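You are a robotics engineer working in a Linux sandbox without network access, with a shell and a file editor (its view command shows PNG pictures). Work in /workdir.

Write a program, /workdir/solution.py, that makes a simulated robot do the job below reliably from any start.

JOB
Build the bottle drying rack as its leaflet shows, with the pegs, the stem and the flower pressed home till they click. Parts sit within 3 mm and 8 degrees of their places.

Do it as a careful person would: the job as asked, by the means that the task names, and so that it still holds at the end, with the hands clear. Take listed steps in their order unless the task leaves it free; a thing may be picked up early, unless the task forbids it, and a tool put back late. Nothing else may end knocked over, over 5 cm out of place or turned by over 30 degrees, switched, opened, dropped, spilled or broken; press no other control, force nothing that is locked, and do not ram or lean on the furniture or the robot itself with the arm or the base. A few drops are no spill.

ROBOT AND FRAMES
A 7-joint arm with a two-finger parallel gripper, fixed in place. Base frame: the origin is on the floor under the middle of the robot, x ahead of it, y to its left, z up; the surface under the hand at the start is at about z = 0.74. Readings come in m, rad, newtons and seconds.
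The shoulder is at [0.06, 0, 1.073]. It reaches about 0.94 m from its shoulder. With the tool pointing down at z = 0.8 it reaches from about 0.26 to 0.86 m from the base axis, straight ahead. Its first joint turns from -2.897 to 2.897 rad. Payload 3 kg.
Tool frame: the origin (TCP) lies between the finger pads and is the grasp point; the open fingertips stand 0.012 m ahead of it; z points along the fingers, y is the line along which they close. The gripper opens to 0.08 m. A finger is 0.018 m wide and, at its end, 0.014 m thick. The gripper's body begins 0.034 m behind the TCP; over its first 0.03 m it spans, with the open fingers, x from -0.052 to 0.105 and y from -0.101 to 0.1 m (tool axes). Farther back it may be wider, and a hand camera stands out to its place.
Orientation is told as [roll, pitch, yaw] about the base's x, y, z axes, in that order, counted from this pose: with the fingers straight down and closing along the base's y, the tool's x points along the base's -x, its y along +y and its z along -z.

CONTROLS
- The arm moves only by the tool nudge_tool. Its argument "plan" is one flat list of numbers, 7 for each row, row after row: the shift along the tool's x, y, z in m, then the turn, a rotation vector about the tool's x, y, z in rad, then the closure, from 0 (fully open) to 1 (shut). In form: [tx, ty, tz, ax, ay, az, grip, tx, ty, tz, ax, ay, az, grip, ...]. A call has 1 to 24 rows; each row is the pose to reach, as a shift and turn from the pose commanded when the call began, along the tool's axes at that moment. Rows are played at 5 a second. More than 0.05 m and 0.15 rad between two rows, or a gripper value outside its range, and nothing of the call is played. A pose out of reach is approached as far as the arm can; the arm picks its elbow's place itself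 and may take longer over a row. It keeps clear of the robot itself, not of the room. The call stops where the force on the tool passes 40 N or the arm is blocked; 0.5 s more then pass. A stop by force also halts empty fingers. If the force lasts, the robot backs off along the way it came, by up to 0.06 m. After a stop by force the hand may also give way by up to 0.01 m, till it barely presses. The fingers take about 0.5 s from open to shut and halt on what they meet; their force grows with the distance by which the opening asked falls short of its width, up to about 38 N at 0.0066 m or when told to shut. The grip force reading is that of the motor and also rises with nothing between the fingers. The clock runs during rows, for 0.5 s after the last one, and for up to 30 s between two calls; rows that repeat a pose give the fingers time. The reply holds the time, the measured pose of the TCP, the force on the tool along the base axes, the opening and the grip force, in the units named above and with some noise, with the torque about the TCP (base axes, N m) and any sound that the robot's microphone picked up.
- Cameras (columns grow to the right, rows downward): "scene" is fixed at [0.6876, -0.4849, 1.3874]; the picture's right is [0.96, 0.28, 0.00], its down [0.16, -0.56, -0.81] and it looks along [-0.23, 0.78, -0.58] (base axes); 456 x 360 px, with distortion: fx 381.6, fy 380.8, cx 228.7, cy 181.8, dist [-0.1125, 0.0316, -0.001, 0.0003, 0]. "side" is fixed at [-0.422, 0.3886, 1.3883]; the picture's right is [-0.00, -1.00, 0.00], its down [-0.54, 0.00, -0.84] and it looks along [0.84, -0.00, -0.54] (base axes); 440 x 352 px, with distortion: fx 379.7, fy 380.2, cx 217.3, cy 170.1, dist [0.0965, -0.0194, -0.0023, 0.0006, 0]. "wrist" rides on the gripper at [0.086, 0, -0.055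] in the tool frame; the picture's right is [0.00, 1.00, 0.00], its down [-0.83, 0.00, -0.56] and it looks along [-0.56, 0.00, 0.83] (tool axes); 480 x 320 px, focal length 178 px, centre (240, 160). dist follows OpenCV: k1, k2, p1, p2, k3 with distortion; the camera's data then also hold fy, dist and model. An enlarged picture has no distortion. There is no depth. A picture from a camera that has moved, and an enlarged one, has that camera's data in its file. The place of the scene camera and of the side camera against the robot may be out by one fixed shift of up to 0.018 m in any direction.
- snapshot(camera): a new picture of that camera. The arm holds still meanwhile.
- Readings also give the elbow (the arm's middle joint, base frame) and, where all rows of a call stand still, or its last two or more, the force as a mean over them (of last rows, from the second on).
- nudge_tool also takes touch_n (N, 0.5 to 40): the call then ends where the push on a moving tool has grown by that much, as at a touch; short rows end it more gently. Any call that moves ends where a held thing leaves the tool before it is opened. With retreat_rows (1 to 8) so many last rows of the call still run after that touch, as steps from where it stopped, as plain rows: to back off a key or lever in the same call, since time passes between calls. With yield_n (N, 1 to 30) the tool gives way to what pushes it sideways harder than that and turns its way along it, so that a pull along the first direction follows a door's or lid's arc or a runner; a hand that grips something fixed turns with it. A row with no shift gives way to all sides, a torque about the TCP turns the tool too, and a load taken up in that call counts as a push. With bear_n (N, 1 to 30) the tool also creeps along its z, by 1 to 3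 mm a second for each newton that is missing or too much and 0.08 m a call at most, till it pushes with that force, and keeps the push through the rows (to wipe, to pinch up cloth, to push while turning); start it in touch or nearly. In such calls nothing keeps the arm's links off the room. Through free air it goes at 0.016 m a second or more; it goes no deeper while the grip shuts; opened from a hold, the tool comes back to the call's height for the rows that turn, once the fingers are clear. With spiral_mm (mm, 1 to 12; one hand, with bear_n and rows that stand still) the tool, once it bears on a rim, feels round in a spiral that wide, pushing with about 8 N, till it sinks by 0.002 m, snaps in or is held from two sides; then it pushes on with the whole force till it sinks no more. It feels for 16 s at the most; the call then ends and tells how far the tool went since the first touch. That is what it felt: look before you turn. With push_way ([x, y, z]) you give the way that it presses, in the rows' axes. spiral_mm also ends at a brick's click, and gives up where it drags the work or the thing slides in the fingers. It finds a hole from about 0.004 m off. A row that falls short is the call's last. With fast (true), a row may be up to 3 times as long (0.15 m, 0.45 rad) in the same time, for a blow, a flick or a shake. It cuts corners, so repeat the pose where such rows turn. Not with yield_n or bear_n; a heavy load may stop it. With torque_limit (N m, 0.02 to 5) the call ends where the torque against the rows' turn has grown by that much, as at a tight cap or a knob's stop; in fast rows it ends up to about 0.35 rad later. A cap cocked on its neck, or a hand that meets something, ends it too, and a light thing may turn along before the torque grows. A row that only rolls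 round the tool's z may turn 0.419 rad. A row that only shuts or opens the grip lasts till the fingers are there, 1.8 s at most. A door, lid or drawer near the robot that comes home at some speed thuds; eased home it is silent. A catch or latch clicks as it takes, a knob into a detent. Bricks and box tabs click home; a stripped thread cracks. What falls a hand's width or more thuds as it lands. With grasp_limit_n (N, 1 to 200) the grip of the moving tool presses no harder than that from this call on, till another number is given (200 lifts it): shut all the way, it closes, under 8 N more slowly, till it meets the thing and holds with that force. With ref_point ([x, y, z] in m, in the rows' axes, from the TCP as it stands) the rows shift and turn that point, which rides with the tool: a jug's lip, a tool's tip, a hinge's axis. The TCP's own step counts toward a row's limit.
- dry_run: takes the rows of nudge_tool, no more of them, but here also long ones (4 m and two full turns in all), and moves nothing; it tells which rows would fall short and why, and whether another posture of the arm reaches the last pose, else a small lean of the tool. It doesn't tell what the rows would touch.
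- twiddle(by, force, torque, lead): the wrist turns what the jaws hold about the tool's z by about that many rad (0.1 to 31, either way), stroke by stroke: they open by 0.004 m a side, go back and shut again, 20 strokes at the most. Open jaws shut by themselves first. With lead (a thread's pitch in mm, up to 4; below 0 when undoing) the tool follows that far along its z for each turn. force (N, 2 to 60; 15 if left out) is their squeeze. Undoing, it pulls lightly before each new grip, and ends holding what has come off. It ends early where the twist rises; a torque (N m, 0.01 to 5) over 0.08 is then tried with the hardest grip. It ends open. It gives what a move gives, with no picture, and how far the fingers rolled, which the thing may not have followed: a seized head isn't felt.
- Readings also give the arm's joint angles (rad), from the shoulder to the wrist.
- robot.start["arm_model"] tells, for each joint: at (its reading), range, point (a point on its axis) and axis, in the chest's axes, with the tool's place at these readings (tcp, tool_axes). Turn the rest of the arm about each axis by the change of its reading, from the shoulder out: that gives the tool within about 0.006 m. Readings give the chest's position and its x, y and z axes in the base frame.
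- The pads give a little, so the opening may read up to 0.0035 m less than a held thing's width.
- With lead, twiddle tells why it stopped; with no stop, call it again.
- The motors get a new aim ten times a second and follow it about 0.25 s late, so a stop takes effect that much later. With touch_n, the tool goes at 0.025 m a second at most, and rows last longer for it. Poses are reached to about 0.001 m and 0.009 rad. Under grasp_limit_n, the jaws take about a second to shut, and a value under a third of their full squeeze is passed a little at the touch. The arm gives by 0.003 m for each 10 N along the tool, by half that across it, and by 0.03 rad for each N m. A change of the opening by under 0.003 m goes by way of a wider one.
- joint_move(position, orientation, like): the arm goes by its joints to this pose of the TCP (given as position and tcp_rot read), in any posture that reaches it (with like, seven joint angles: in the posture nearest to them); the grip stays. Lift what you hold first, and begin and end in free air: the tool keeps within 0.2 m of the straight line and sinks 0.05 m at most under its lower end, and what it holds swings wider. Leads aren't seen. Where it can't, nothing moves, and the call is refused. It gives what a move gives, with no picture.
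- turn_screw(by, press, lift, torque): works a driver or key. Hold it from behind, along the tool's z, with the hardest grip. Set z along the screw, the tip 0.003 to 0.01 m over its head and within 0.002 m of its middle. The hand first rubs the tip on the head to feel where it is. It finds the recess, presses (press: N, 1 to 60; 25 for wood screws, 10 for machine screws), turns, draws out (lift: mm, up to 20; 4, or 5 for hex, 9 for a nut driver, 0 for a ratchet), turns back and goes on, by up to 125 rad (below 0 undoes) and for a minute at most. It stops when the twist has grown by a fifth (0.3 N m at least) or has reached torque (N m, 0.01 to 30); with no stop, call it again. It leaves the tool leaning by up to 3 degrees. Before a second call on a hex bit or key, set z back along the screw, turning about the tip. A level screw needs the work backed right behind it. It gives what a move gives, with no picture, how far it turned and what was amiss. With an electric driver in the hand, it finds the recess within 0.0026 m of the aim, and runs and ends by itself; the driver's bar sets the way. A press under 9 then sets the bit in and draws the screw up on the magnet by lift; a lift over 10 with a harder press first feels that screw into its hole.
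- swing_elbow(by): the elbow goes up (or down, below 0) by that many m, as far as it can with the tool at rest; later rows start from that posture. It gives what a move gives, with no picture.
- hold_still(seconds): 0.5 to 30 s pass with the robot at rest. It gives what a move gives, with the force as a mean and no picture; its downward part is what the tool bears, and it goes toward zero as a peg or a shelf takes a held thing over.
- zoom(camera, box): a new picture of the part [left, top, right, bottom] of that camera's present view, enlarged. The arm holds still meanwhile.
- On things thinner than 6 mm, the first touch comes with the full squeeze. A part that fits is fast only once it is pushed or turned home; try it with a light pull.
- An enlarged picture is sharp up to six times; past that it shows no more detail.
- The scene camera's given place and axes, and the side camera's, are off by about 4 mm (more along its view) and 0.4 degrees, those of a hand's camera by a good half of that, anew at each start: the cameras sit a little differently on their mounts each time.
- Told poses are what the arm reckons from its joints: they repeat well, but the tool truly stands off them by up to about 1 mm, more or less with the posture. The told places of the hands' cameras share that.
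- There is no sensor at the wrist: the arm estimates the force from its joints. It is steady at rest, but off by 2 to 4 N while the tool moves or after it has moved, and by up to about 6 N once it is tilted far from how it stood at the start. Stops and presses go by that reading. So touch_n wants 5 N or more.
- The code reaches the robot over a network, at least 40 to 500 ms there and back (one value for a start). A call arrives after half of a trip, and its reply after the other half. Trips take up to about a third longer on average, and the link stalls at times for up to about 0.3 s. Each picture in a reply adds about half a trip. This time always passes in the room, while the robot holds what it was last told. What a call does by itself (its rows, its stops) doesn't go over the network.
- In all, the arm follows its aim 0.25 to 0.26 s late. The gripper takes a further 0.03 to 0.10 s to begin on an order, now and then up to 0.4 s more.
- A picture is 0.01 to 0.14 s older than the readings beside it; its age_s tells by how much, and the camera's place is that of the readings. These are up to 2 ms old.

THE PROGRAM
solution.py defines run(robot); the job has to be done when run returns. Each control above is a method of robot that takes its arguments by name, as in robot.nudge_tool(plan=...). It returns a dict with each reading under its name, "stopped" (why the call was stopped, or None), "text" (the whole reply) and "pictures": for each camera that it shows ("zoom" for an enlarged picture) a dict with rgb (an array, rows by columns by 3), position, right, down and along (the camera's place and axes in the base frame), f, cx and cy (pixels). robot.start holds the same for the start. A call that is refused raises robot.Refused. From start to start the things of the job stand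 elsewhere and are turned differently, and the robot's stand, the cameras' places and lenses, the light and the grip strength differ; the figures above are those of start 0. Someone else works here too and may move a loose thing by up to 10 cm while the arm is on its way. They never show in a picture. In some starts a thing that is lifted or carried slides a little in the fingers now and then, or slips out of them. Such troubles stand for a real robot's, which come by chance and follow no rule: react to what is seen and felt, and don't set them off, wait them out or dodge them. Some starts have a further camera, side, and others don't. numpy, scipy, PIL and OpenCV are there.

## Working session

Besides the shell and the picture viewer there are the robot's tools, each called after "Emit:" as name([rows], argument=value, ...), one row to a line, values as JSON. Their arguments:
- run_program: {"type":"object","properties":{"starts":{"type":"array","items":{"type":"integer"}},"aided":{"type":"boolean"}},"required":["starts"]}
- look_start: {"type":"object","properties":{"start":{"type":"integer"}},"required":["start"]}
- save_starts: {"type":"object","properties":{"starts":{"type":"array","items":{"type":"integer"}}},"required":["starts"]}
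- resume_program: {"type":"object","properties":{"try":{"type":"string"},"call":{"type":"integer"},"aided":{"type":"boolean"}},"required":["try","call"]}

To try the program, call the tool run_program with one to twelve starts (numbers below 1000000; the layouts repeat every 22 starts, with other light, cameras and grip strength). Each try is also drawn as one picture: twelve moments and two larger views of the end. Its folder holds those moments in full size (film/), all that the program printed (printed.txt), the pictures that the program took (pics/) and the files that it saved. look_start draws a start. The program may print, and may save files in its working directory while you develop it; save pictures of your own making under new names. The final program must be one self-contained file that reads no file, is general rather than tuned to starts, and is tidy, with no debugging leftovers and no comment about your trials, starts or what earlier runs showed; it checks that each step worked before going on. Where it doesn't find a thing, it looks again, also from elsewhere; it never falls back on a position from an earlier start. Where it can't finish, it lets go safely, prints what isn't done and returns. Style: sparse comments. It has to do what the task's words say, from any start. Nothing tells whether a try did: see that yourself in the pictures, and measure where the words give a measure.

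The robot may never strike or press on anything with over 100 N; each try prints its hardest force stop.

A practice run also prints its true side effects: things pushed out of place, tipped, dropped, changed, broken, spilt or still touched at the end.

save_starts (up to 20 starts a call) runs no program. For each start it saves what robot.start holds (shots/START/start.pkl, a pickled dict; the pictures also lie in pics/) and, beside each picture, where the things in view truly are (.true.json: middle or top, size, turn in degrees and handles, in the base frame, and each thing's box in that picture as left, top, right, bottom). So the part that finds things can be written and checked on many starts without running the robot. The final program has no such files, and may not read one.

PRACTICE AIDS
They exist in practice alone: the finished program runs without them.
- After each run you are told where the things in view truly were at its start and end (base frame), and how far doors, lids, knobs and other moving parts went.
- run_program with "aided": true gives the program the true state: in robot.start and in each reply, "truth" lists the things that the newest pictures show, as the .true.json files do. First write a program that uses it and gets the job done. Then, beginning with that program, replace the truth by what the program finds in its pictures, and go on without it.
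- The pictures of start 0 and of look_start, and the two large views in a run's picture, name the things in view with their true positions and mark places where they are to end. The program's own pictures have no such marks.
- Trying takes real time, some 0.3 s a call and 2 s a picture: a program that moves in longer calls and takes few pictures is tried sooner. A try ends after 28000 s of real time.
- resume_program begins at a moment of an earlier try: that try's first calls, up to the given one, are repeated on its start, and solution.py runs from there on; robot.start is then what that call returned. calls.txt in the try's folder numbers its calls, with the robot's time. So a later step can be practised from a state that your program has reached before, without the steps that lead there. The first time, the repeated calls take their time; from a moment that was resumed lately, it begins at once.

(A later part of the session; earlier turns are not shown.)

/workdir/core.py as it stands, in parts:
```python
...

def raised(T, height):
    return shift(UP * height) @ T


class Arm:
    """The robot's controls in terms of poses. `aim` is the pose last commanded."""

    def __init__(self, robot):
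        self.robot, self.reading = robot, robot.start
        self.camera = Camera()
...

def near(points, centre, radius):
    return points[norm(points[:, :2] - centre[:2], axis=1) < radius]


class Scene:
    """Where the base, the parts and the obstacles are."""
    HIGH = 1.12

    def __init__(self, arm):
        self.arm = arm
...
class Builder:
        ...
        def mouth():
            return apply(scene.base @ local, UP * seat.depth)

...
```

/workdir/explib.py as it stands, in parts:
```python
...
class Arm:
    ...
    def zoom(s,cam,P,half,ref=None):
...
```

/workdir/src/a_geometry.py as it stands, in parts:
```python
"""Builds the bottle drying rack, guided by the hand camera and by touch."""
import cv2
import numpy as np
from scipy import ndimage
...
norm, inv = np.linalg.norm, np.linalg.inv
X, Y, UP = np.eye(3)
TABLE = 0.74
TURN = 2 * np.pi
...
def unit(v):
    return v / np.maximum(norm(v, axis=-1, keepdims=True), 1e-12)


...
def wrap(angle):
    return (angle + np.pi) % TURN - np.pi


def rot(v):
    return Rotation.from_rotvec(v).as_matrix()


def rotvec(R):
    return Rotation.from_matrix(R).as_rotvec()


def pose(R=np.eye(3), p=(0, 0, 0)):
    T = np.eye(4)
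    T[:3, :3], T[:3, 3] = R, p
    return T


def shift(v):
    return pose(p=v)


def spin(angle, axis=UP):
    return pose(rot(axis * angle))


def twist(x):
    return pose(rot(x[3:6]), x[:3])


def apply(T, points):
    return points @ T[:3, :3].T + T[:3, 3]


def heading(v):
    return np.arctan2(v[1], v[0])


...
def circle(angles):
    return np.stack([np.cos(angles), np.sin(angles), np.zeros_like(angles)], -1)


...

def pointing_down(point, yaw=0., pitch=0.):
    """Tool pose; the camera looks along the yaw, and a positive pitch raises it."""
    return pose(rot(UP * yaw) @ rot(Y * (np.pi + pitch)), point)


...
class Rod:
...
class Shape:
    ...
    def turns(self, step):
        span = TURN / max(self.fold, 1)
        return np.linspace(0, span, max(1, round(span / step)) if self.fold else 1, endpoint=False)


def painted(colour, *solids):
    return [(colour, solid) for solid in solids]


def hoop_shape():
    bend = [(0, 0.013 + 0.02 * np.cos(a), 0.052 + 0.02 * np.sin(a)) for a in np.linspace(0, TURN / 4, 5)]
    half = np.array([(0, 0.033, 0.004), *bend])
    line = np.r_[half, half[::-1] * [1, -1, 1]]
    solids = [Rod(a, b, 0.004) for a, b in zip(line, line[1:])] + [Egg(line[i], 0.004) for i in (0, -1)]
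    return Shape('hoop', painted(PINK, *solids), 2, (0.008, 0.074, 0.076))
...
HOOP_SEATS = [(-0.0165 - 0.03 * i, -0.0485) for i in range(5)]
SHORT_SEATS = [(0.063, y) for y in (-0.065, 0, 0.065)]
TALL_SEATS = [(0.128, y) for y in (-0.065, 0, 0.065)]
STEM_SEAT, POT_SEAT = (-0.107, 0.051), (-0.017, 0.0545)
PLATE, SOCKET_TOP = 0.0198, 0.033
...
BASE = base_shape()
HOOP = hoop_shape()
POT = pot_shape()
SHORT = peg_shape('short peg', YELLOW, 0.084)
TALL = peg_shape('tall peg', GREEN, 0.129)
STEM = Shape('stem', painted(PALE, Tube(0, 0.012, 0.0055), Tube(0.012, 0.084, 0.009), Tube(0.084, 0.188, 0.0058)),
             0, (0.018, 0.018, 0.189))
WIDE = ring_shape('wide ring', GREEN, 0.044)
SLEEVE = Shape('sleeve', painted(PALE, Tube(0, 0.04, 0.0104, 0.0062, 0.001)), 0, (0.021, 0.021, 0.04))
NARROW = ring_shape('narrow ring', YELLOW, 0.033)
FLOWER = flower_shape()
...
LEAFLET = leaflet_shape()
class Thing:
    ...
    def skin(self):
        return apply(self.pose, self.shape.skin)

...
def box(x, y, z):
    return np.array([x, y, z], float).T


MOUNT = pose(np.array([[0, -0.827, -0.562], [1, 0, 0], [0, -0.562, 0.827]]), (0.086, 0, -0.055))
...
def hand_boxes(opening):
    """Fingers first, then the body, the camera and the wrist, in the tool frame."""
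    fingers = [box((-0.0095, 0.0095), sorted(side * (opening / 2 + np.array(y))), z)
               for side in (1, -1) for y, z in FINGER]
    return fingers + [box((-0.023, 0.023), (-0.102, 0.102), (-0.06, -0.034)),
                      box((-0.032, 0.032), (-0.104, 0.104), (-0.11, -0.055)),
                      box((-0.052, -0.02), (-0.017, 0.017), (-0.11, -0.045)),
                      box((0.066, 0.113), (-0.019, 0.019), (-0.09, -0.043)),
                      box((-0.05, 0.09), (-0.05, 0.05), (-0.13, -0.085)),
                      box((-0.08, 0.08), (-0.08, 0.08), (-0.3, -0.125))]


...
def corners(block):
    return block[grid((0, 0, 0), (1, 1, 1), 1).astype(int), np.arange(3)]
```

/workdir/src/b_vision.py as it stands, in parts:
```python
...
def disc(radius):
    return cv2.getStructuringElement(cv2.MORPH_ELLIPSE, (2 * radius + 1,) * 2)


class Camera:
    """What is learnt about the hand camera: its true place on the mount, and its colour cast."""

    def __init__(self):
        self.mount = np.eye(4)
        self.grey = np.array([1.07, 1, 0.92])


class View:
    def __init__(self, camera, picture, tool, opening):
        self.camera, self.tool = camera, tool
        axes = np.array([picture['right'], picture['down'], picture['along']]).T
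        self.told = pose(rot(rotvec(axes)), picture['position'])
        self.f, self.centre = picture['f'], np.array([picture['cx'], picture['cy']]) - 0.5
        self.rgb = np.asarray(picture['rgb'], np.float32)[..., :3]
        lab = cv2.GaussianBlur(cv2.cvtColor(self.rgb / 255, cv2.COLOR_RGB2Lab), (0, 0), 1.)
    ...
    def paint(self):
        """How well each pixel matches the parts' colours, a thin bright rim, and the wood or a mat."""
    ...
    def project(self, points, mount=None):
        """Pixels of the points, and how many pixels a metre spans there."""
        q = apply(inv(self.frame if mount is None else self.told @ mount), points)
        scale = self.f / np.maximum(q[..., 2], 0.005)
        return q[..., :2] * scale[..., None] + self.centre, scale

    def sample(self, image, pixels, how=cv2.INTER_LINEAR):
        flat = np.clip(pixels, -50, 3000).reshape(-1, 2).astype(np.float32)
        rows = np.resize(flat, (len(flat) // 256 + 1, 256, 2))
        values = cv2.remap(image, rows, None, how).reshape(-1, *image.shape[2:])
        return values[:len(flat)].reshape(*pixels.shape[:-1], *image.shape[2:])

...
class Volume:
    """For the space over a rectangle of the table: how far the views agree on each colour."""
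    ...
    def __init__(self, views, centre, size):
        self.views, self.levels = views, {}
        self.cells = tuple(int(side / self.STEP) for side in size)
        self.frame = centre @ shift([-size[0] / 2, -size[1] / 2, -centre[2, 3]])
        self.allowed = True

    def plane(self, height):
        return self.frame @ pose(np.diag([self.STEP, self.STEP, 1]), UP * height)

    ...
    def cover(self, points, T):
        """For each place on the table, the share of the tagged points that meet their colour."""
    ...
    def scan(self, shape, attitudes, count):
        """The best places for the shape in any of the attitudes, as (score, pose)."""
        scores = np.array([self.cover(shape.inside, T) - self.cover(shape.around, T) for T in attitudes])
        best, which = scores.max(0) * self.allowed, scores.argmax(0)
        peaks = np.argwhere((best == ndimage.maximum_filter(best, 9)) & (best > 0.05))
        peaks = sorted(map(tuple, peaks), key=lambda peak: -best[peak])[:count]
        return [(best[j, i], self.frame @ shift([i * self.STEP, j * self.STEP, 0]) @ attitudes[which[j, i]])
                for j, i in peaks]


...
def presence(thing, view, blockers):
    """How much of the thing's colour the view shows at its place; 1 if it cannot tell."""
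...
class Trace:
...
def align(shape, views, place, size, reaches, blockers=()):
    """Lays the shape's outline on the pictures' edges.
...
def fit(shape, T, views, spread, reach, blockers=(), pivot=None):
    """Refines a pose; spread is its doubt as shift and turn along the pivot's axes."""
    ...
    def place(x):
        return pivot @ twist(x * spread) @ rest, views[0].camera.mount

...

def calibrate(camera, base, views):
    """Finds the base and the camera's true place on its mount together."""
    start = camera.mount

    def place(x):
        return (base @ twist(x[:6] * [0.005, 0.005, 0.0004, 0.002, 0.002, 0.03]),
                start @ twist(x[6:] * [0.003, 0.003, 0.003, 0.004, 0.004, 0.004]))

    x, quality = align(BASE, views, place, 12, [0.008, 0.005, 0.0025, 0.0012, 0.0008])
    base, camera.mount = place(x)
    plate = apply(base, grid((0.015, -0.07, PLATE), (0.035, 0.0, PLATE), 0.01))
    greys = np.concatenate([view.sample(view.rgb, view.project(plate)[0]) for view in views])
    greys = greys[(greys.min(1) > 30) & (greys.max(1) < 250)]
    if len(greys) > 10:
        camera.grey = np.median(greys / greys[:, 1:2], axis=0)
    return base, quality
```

View /workdir/v/a1.png

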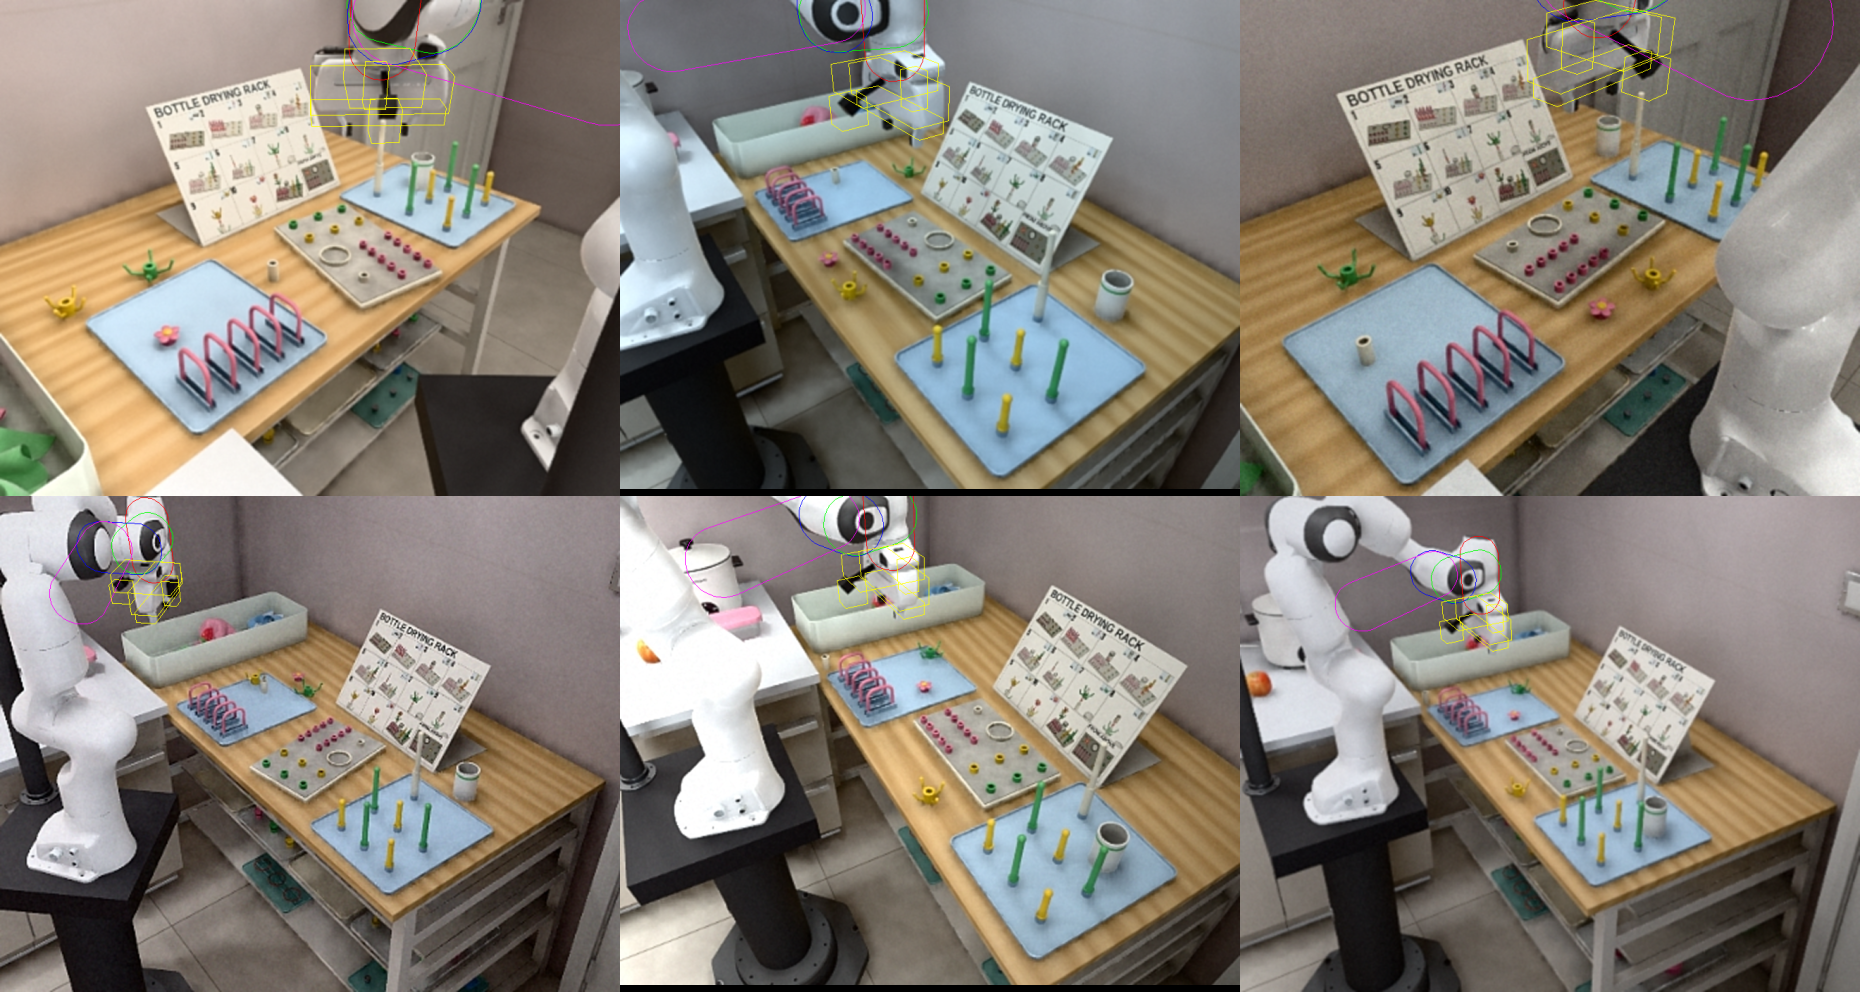

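```bash
cd /workdir && cp -r src old/src_v1 && python3 - <<'E'
import re
def sub(f,a,b,n=1):
    s=open(f).read(); assert s.count(a)>=1,(f,a); open(f,'w').write(s.replace(a,b) if n==0 else s.replace(a,b,n))
g='src/a_geometry.py'
sub(g,'import cv2\n','import copy\nimport functools\nimport itertools\n\nimport cv2\n')
sub(g,'''def twist(x):''','''def raised(T, height):
    return shift(UP * height) @ T


def backed(tool, distance):
    return tool @ shift(-UP * distance)


def twist(x):''')
sub(g,'''def pointing_down(''','''def near(points, centre, radius):
    return points[norm(points[:, :2] - centre[:2], axis=1) < radius]


def joined(clouds):
    return np.concatenate([np.zeros((0, 3)), *clouds])


def pointing_down(''')
sub(g,'''                      box((-0.05, 0.09), (-0.05, 0.05), (-0.13, -0.085)),
                      box((-0.08, 0.08), (-0.08, 0.08), (-0.3, -0.125))]''','''                      box((-0.05, 0.09), (-0.045, 0.045), (-0.16, -0.085))]''')
sub(g,'Fingers first, then the body, the camera and the wrist, in the tool frame.','Fingers first, then the body, the camera and the flange, in the tool frame.')
sub(g,'''if self.fold else 1, endpoint=False)
''','''if self.fold else 1, endpoint=False)

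    def symmetries(self):
        count = self.fold or 24
        return [spin(i * TURN / count) for i in range(count)]

    def attitudes(self, tilts, step, supports):
        """Ways in which it may have fallen, resting at these heights over the table."""
        turned = [spin(way) @ spin(tilt, Y) @ spin(roll) for tilt in tilts
                  for way in np.arange(0, TURN, step) for roll in self.turns(3 * step)]
        return [raised(T, TABLE + support - apply(T, self.skin)[:, 2].min()) for T in turned for support in supports]
''')
v='src/b_vision.py'
sub(v,'''    def __init__(self):
        self.mount = np.eye(4)
''','''    def __init__(self, picture):
        self.f, self.size = picture['f'], np.array(picture['rgb'].shape[1::-1])
        self.mount = np.eye(4)
''')
sub(v,'''        self.grey = np.array([1.07, 1, 0.92])
''','''        self.grey = np.array([1.07, 1, 0.92])

    def box_around(self, points):
        """The part of the picture that holds the points, given in the tool frame."""
        q = apply(inv(MOUNT), points)
        pixels = np.clip(q[:, :2] / np.maximum(q[:, 2:], 0.01) * self.f + self.size / 2, 0, self.size)
        half = self.size / 2 * np.clip(((np.ptp(pixels, axis=0) + 16) / self.size).max(), 1 / 6, 0.98)
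        centre = np.clip((pixels.min(0) + pixels.max(0)) / 2, half, self.size - half)
        return [float(x) for x in (*(centre - half), *(centre + half))]
''')
sub(v,'''    def sample(self, image''','''    def without(self, points):
        """The view with the surfaces that the points stand for left out."""
        view = copy.copy(self)
        view.clear = self.clear.copy()
        for pixel, scale in zip(*self.project(points)):
            if scale < self.f / 0.03:
                cv2.circle(view.clear, np.round(pixel).astype(int).tolist(), int(0.004 * scale + 1), 0, -1)
        return view

    def sample(self, image''')
sub(v,'''        scores = np.array([self.cover(shape.inside, T) - self.cover(shape.around, T) for T in attitudes])
        best, which = scores.max(0) * self.allowed, scores.argmax(0)
''','''        best, which = np.zeros(self.cells[::-1]), np.zeros(self.cells[::-1], int)
        for index, T in enumerate(attitudes):
            score = (self.cover(shape.inside, T) - self.cover(shape.around, T)) * self.allowed
            which[score > best] = index
            best = np.maximum(best, score)
''')
sub(v,'''def calibrate(''','''def locate(shape, T, views, spread, blockers=(), pivot=None):
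    """Like fit, but it searches further and further off while the match is poor."""
    best = fit(shape, T, views, np.array(spread), 0.003, blockers, pivot)
    for wider, reach in ((3, 0.007), (6, 0.014), (6, 0.024)):
        if best[1] < 0.64:
            rough = fit(shape, T, views, np.array(spread) * wider, reach, blockers, pivot)[0]
            found = fit(shape, rough, views, np.array(spread), 0.003, blockers, pivot)
            best = found if found[1] > best[1] + 0.04 else best
    return best


def calibrate(''')
sub(v,'[0.005, 0.005, 0.0004, 0.002, 0.002, 0.03]','[0.005, 0.005, 0, 0.002, 0.002, 0.03]')
sub(v,'''    start = camera.mount
''','''    start, base = camera.mount, raised(spin(heading(base[:3, 0])), TABLE) + np.outer(base[:, 3] * [1, 1, 0, 0], [0, 0, 0, 1])
''')
sub(v,'''raised(spin(heading(base[:3, 0])), TABLE) + np.outer(base[:, 3] * [1, 1, 0, 0], [0, 0, 0, 1])''','''shift([*base[:2, 3], TABLE]) @ spin(heading(base[:3, 0]))''')
E
cat > src/c_arm.py <<'E'


# ---------------------------------------------------------------- arm

SHOULDER = np.array([0.06, 0, 1.073])
DOWN = pointing_down(0)[:3, :3]
WIDEST = 0.08


class Setback(Exception):
    """A step did not go as it should."""


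def posture(tool):
    """The tool's tilt, and its yaw counted from the middle of the wrist's range."""
    tilt = unit(np.cross(tool[:3, 2], UP)) * np.arccos(np.clip(-tool[2, 2], -1, 1))
    return tilt, wrap(heading(rot(-tilt) @ -tool[:3, 0]) - heading(tool[:3, 3] - SHOULDER) - TURN / 8)


def links(tool):
    """The wrist and the forearm, from the tool toward the shoulder."""
    axis = tool[:3, 2]
    back = tool[:3, 3] - 0.207 * axis
    left = unit(np.cross(back - SHOULDER, axis))
    wrist = back - 0.088 * np.cross(axis, left)
    elbow = wrist + 0.25 * unit(unit(SHOULDER - wrist) + 0.4 * UP)
    return [Rod(back + 0.06 * axis, back - 0.04 * axis, 0.048), Rod(back, wrist, 0.053),
            Rod(wrist, wrist + 0.08 * left, 0.055), Rod(wrist + 0.07 * left, elbow + 0.03 * left, 0.055)]


def stretch(tool):
    """How far the arm has to reach from its shoulder to its wrist."""
    return norm(links(tool)[2].a - SHOULDER)


def line(start, goal, step=0.04, swing=0.125):
    """Poses from the start to the goal that keep the wrist within its range."""
    (tilt, yaw), (last_tilt, last_yaw) = posture(start), posture(goal)
    a, b = start[:3, 3], goal[:3, 3]
    turn = abs(last_yaw - yaw) + norm(last_tilt - tilt) + norm((b - a)[:2]) / 0.3
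    count = int(np.ceil(max(norm(b - a) / step, turn / swing, 1)))
    path = []
    for t in np.arange(1, count + 1) / count:
        point = a + (b - a) * t
        upright = pointing_down(point, yaw + (last_yaw - yaw) * t + heading(point - SHOULDER) + TURN / 8)
        path.append(pose(rot(tilt + (last_tilt - tilt) * t) @ upright[:3, :3], point))
    return path


class Arm:
    """The robot's controls in terms of poses. `aim` is the pose last commanded."""

    def __init__(self, robot):
        self.robot, self.reading = robot, robot.start
        self.camera = Camera(robot.start['pictures']['wrist'])
        self.aim, self.trust = self.tool, 1
        self.opening = WIDEST
        self.clicked = False

    @property
    def tool(self):
        return pose(Rotation.from_euler('xyz', self.reading['tcp_rot']).as_matrix() @ DOWN, self.reading['position'])

    @property
    def width(self):
        return self.reading['grip_width']

    @property
    def push(self):
        return self.reading['ft_force'][2]

    def plan(self, path):
        steps = [inv(self.aim) @ T for T in path]
        return [float(x) for T in steps for x in (*T[:3, 3], *rotvec(T[:3, :3]), 1 - self.opening / WIDEST)]

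    def play(self, path, **options):
        """Runs through the poses; returns why it stopped, if it did."""
        for i in range(0, len(path), 24):
            rows = path[i:i + 24]
            self.reading = self.robot.nudge_tool(plan=self.plan(rows), **options)
            self.clicked |= 'snap' in str(self.reading.get('heard'))
            if self.reading['stopped']:
                self.aim, self.trust = self.tool, 1
                return self.reading['stopped']
            self.aim = rows[-1]

    def move(self, *goals, step=0.04):
        """Goes through the goals in straight lines, with a pause at each corner."""
        path = line(self.aim, goals[0], step)
        for goal in goals[1:]:
            if norm(goal - path[-1]) > 1e-4:
                path += [path[-1]] + line(path[-1], goal, step)
        stopped = self.play(path)
        if stopped:
            raise Setback(stopped)
        miss = inv(self.aim) @ self.tool
        self.trust = min(self.trust + 1, 8)
        self.aim = self.aim @ twist(np.r_[miss[:3, 3], rotvec(miss[:3, :3])] / self.trust)

    def lift(self, height, step=0.02):
        self.move(raised(self.aim, height), step=step)

    def feel(self, way, force, step=0.002):
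        """Goes slowly by this vector till something is touched; returns the length left."""
        start, trust, count = self.aim, self.trust, int(np.ceil(norm(way) / step))
        if not self.play([shift(way * (i + 1) / count) @ start for i in range(count)], touch_n=force):
            return 0.
        gone = (self.tool - start)[:3, 3] @ unit(way)
        self.aim, self.trust = shift(unit(way) * gone) @ start, min(trust, 3)
        return max(norm(way) - gone, 1e-4)

    def grip(self, opening):
        self.opening = min(opening, WIDEST)
        self.play([self.aim])

    def look(self, points=None):
        """A picture from the hand, enlarged around the points if there are any."""
        if points is None:
            picture = self.robot.snapshot(camera='wrist')['pictures']['wrist']
        else:
            frame = self.camera.box_around(apply(inv(self.tool), points))
            picture = self.robot.zoom(camera='wrist', box=frame)['pictures']['zoom']
        return View(self.camera, picture, self.tool, self.width)
E
cat > src/d_scene.py <<'E'


# ---------------------------------------------------------------- scene

class Seat:
    """A part's place on the base. It enters there at the height of the mouth."""

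    def __init__(self, shape, at, foot, mouth, clicks=False):
        self.shape, self.local, self.depth, self.clicks = shape, shift(np.r_[at, foot]), mouth - foot, clicks
        self.on_stem = mouth > SOCKET_TOP
        self.filled = False

    def offset(self, base, T):
        """A part's pose against the nearest right one."""
        return max((inv(base @ self.local @ turn) @ T for turn in self.shape.symmetries()), key=np.trace)


def rack_seats():
    """In the order of the leaflet."""
    top = 0.209
    return ([Seat(HOOP, at, PLATE, SOCKET_TOP) for at in HOOP_SEATS] + [Seat(POT, POT_SEAT, PLATE, 0.029)]
            + [Seat(shape, at, 0.021, SOCKET_TOP, True)
               for shape, seats in ((SHORT, SHORT_SEATS), (TALL, TALL_SEATS), (STEM, [STEM_SEAT])) for at in seats]
            + [Seat(shape, STEM_SEAT, foot, top, shape is FLOWER)
               for shape, foot in ((WIDE, 0.105), (SLEEVE, 0.131), (NARROW, 0.171), (FLOWER, 0.199))])


def polar(radius, azimuth, height, pitch=0.2):
    return pointing_down(circle(azimuth) * radius + UP * height, azimuth, pitch)


def best_fit(fits):
    return max(fits, key=lambda found: found[1], default=(None, 0))


class Scene:
    """Where the base, the parts and the obstacles are."""
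    HIGH = 1.12

    def __init__(self, arm):
        self.arm = arm
        self.seats = rack_seats()
        self.base = self.leaflet = None
        self.loose, self.doubt = [], joined([])
        self.shunned = []

    def built(self, base=None):
        base = self.base if base is None else base
        return [Thing(seat.shape, base @ seat.local) for seat in self.seats if seat.filled]

    def points(self, but=(), base=True):
        """The surfaces of all known things."""
        things = self.loose + self.built() + [self.leaflet] + [Thing(BASE, self.base)] * base
        return joined(thing.skin for thing in things if thing and thing not in but)

    def view_from(self, tool, points=None):
        self.arm.move(tool)
        return self.arm.look(points)

    def rise(self):
        self.arm.lift(max(self.HIGH - self.arm.aim[2, 3], 0), 0.04)

    def find_base(self, views):
        """Tells whether the views show the base, and takes over its place."""
        places = Volume(views, shift(X * 0.25), (1.2, 1.7)).scan(
            BASE, [raised(spin(a), TABLE) for a in BASE.turns(0.09)], 3)
        base, quality = best_fit(fit(BASE, T, views, [0.005, 0.005, 0.0003, 0.002, 0.002, 0.04], 0.008,
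                                     joined(thing.skin for thing in self.built(T))) for _, T in places)
        if quality > 0.45:
            self.base = base
        return quality > 0.45

    def begin(self):
        self.rise()
        first = heading(self.arm.tool[:3, 3])
        views = []
        for azimuth in [first] + sorted(np.arange(-2, 3) * 0.6, key=lambda a: abs(a - first / 2)):
            views.append(self.view_from(polar(0.5, azimuth, self.HIGH)))
            if len(views) > 1 and self.find_base(views):
                break
        else:
            raise Setback('the base is not to be seen')
        views = self.sweep()
        self.find_base(views)
        self.calibrate(views)
        self.take_stock(views)

    def sweep(self, offset=0.):
        azimuth = heading(self.base[:3, 3]) + offset
        arcs = ([polar(0.5 + offset / 3, azimuth + a, self.HIGH) for a in np.linspace(-0.77, 0.77, 5)]
                + [polar(0.72 + offset / 5, azimuth + a, self.HIGH - 0.02) for a in np.linspace(0.58, -0.58, 4)])
        return [self.view_from(tool) for tool in arcs]

    def calibrate(self, views):
        """Circles over the base to learn how the camera sits on the hand."""
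        centre, azimuth = self.base[:3, 3] * [1, 1, 0], heading(self.base[:3, 3])
        sockets = apply(self.base, BASE.inside[:, :3])
        self.arm.move(pointing_down(centre + UP * 1.1, azimuth - TURN / 4))
        postures = [(0.95, yaw, 0) for yaw in np.arange(-1, 3) * TURN / 4] + [(0.99, 0, 0.5), (0.99, 0, -0.2)]
        close = [self.view_from(pointing_down(centre + UP * z, azimuth + yaw, pitch), sockets)
                 for z, yaw, pitch in postures]
        self.base = calibrate(self.arm.camera, self.base, close + views[5:])
        if min(fit(BASE, self.base, [view], [0.0005] * 6, 0.002)[1] for view in close) < 0.45:
            self.arm.camera.mount = np.eye(4)
            raise Setback('the pictures of the base do not agree')
        for view in views:
            view.paint()

    def survey(self, offset=0.):
        self.rise()
        views = self.sweep(offset)
        self.find_base(views)
        self.take_stock(views)

    def circle_round(self, centre, points=None):
        """Three views of a place, from high enough to pass over everything."""
        self.rise()
        yaws = heading(centre) + np.array([-1., 0, 1])
        reach = np.clip(norm(centre[:2]) - 0.3, 0.05, 0.15)
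        return [self.view_from(pointing_down(centre * [1, 1, 0] - circle(yaw) * reach + UP * 1.08, yaw, 0.2), points)
                for yaw in yaws]

    def take_stock(self, views):
        volume = Volume(views, spin(heading(self.base[:3, 3])) @ shift(X * 0.56), (0.85, 1.5))
        places = volume.scan(LEAFLET, [raised(spin(a), TABLE) for a in np.arange(-0.9, 0.9, 0.06)], 2)
        T, quality = best_fit(fit(LEAFLET, T, views, [0.02, 0.02, 0.001, 0.002, 0.02, 0.06], 0.02) for _, T in places)
        if quality > 0.3:
            self.leaflet = Thing(LEAFLET, T)
        self.map_table(volume)
        self.loose = []
        shapes = list(dict.fromkeys(seat.shape for seat in self.seats if not seat.filled))
        for shape in shapes:
            self.find_standing(shape, volume)
        for shape in shapes:
            if self.missing(shape):
                self.find_fallen(shape, volume)

    def missing(self, shape):
        return (sum(seat.shape is shape and not seat.filled for seat in self.seats)
                - sum(thing.shape is shape for thing in self.loose))

    def map_table(self, volume):
        """Parts are sought on the table; what borders it, except in front, may be a wall."""
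        table = volume.table()
        outline = apply(inv(volume.plane(0)) @ self.base, corners(box((-0.18, 0.18), (-0.12, 0.12), (0, 0))))
        cv2.fillConvexPoly(table, cv2.convexHull(np.int32(outline[:, :2])), 1)
        volume.allowed = cv2.dilate(table, disc(4))
        lattice = np.zeros_like(table)
        lattice[::5, ::5] = 1
        bare = volume.places(table & lattice)
        beyond = volume.places(cv2.dilate(table, disc(45)) & (1 - table) & lattice)
        back = max(circle(np.arange(0, TURN, 0.02)), key=lambda way: np.quantile(bare @ way, 0.005))
        beyond = beyond[beyond @ back > np.quantile(bare @ back, 0.005) + 0.03]
        if self.leaflet:
            x, y, _ = apply(inv(self.leaflet.pose), beyond).T
            beyond = beyond[(x < -0.03) | (abs(y) > 0.24)]
        self.doubt = joined(beyond + UP * z for z in (0.81, 0.84, 0.87))

    def find_standing(self, shape, volume):
        wanted, found = self.missing(shape), []
        for score, T in volume.scan(shape, [raised(spin(a), TABLE + 0.003) for a in shape.turns(0.2)], wanted + 3):
            if score < 0.25 or any(norm(thing.middle - apply(T, shape.middle)) < 0.02 for thing in self.built()):
                continue
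            starts = [T @ spin(a) for a in shape.turns(0.4)] if shape is FLOWER else [T]
            T, quality = best_fit(fit(shape, start, volume.views, [0.004, 0.004, 0.003, 0.06, 0.06, 0.2], 0.005)
                                  for start in starts)
            found.append((score * quality, Thing(shape, T)))
        found.sort(key=lambda pair: -pair[0])
        self.loose += [thing for merit, thing in found[:wanted] if merit > 0.22]

    def known(self):
        sockets = apply(self.base, BASE.skin[BASE.skin[:, 2] > PLATE])
        return np.r_[self.points([self.leaflet], base=False), sockets]

    def find_fallen(self, shape, whole):
        """Seeks the part in any attitude where the known things leave its colour unexplained."""
        volume = Volume([view.without(self.known()) for view in whole.views], whole.centre, whole.size)
        volume.allowed = whole.allowed
        places = volume.scan(shape, shape.attitudes((0.1, 0.8, TURN / 4, TURN / 2), 0.26, [0.008]), 12)
        visited = []
        for _, T in places:
            middle = apply(T, shape.middle)
            if self.missing(shape) and len(visited) < 4 and all(norm(middle - other) > 0.06 for other in visited):
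                visited.append(middle)
                self.examine(shape, middle)

    def examine(self, shape, middle):
        around = middle + circle(np.arange(8) * TURN / 8) * (0.035 + 0.6 * shape.height)
        views = [view.without(self.known()) for view in self.circle_round(middle, around)]
        attitudes = shape.attitudes((0.1, 0.4, 0.75, 1.1, 1.35, TURN / 4, 1.9, 2.5, TURN / 2), 0.16, [0.002, 0.02])
        places = Volume(views, shift(middle), (0.3, 0.3)).scan(shape, attitudes, 8)
        T, quality = best_fit(locate(shape, T, views, [0.003, 0.003, 0.003, 0.06, 0.06, 0.06],
                                     pivot=shift(apply(T, shape.middle))) for _, T in places)
        if quality > 0.5:
            self.loose.append(Thing(shape, T))

    def check(self, view, centre):
        """Makes sure that the loose parts around the centre are still where they were."""
        for thing in self.loose:
            if norm(thing.middle[:2] - centre[:2]) < 0.25 and presence(thing, view, self.points([thing])) < 0.3:
                raise Setback(f'the {thing.shape.name} has been moved')
E
python3 - <<'E'
def sub(f,a,b,n=1):
    s=open(f).read(); assert s.count(a)>=1,(f,a); open(f,'w').write(s.replace(a,b) if n==0 else s.replace(a,b,n))
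v='/workdir/src/b_vision.py'
sub(v,'self.views, self.levels = views, {}','self.views, self.centre, self.size, self.levels = views, centre, size, {}')
sub(v,"    x, quality = align(BASE, views, place, 12, [0.008, 0.005, 0.0025, 0.0012, 0.0008])\n    base, camera.mount = place(x)","    base, camera.mount = place(align(BASE, views, place, 12, [0.008, 0.005, 0.0025, 0.0012, 0.0008])[0])")
sub(v,"    return base, quality\n","    return base\n")
E
tail -25 src/b_vision.py; grep -h ' fit[0-9]* ' runs/016_start{1,4}/printed.txt | awk '{n=$3; if($4!="q"){n=n"_"$4;q=$6}else q=$5; a[n]=a[n]" "q} END{for(k in a) print k, a[k]}'
```

```text
    """Like fit, but it searches further and further off while the match is poor."""
    best = fit(shape, T, views, np.array(spread), 0.003, blockers, pivot)
    for wider, reach in ((3, 0.007), (6, 0.014), (6, 0.024)):
        if best[1] < 0.64:
            rough = fit(shape, T, views, np.array(spread) * wider, reach, blockers, pivot)[0]
            found = fit(shape, rough, views, np.array(spread), 0.003, blockers, pivot)
            best = found if found[1] > best[1] + 0.04 else best
    return best


def calibrate(camera, base, views):
    """Finds the base and the camera's true place on its mount together."""
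    start, base = camera.mount, shift([*base[:2, 3], TABLE]) @ spin(heading(base[:3, 0]))

    def place(x):
        return (base @ twist(x[:6] * [0.005, 0.005, 0, 0.002, 0.002, 0.03]),
                start @ twist(x[6:] * [0.003, 0.003, 0.003, 0.004, 0.004, 0.004]))

    base, camera.mount = place(align(BASE, views, place, 12, [0.008, 0.005, 0.0025, 0.0012, 0.0008])[0])
    plate = apply(base, grid((0.015, -0.07, PLATE), (0.035, 0.0, PLATE), 0.01))
    greys = np.concatenate([view.sample(view.rgb, view.project(plate)[0]) for view in views])
    greys = greys[(greys.min(1) > 30) & (greys.max(1) < 250)]
    if len(greys) > 10:
        camera.grey = np.median(greys / greys[:, 1:2], axis=0)
    return base
short_peg  0.84 0.73 0.78 0.61 0.75 0.84 0.77 0.79 0.77 0.74 0.83 0.74 0.78 0.75 0.71 0.85 0.73 0.77 0.80 0.78 0.84 0.75 0.78 0.75 0.74 0.85 0.75 0.76 0.75 0.69
base  0.62 0.30 0.30 0.85 0.85 0.85 0.84 0.85 0.85 0.83 0.83 0.83 0.81 0.82 0.79 0.78 0.77 0.79 0.80 0.80 0.86 0.76 0.77 0.79 0.78 0.73 0.76 0.71 0.67 0.71 0.00 0.65 0.35 0.30 0.84 0.84 0.82 0.84 0.81 0.83 0.81 0.82 0.77 0.77 0.78 0.83 0.83 0.76 0.80 0.76 0.80 0.82 0.85 0.76 0.80 0.73 0.77 0.71 0.78 0.70 0.71 0.72 0.00
wide_ring  0.84 0.81 0.83 0.83 0.78 0.80 0.77 0.33
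pot  0.74 0.67 0.70 0.77 0.84 0.72 0.68 0.69 0.73 0.75
tall_peg  0.85 0.80 0.82 0.81 0.79 0.83 0.78 0.80 0.80 0.77 0.81 0.78 0.79 0.81 0.78 0.81 0.77 0.79 0.82 0.77 0.82 0.79 0.80 0.82 0.77 0.82 0.79 0.80 0.82 0.74
hoop  0.83 0.78 0.79 0.80 0.75 0.83 0.78 0.80 0.78 0.74 0.85 0.80 0.82 0.79 0.76 0.84 0.77 0.78 0.80 0.75 0.84 0.79 0.81 0.79 0.75 0.87 0.70 0.77 0.66 0.64 0.80 0.79 0.78 0.65 0.63 0.82 0.74 0.74 0.66 0.66 0.78 0.77 0.75 0.66 0.65 0.80 0.76 0.55 0.65 0.64 0.65
stem  0.54 0.47 0.45 0.72 0.73 0.70 0.67 0.73 0.68 0.71 0.69 0.67 0.73
```

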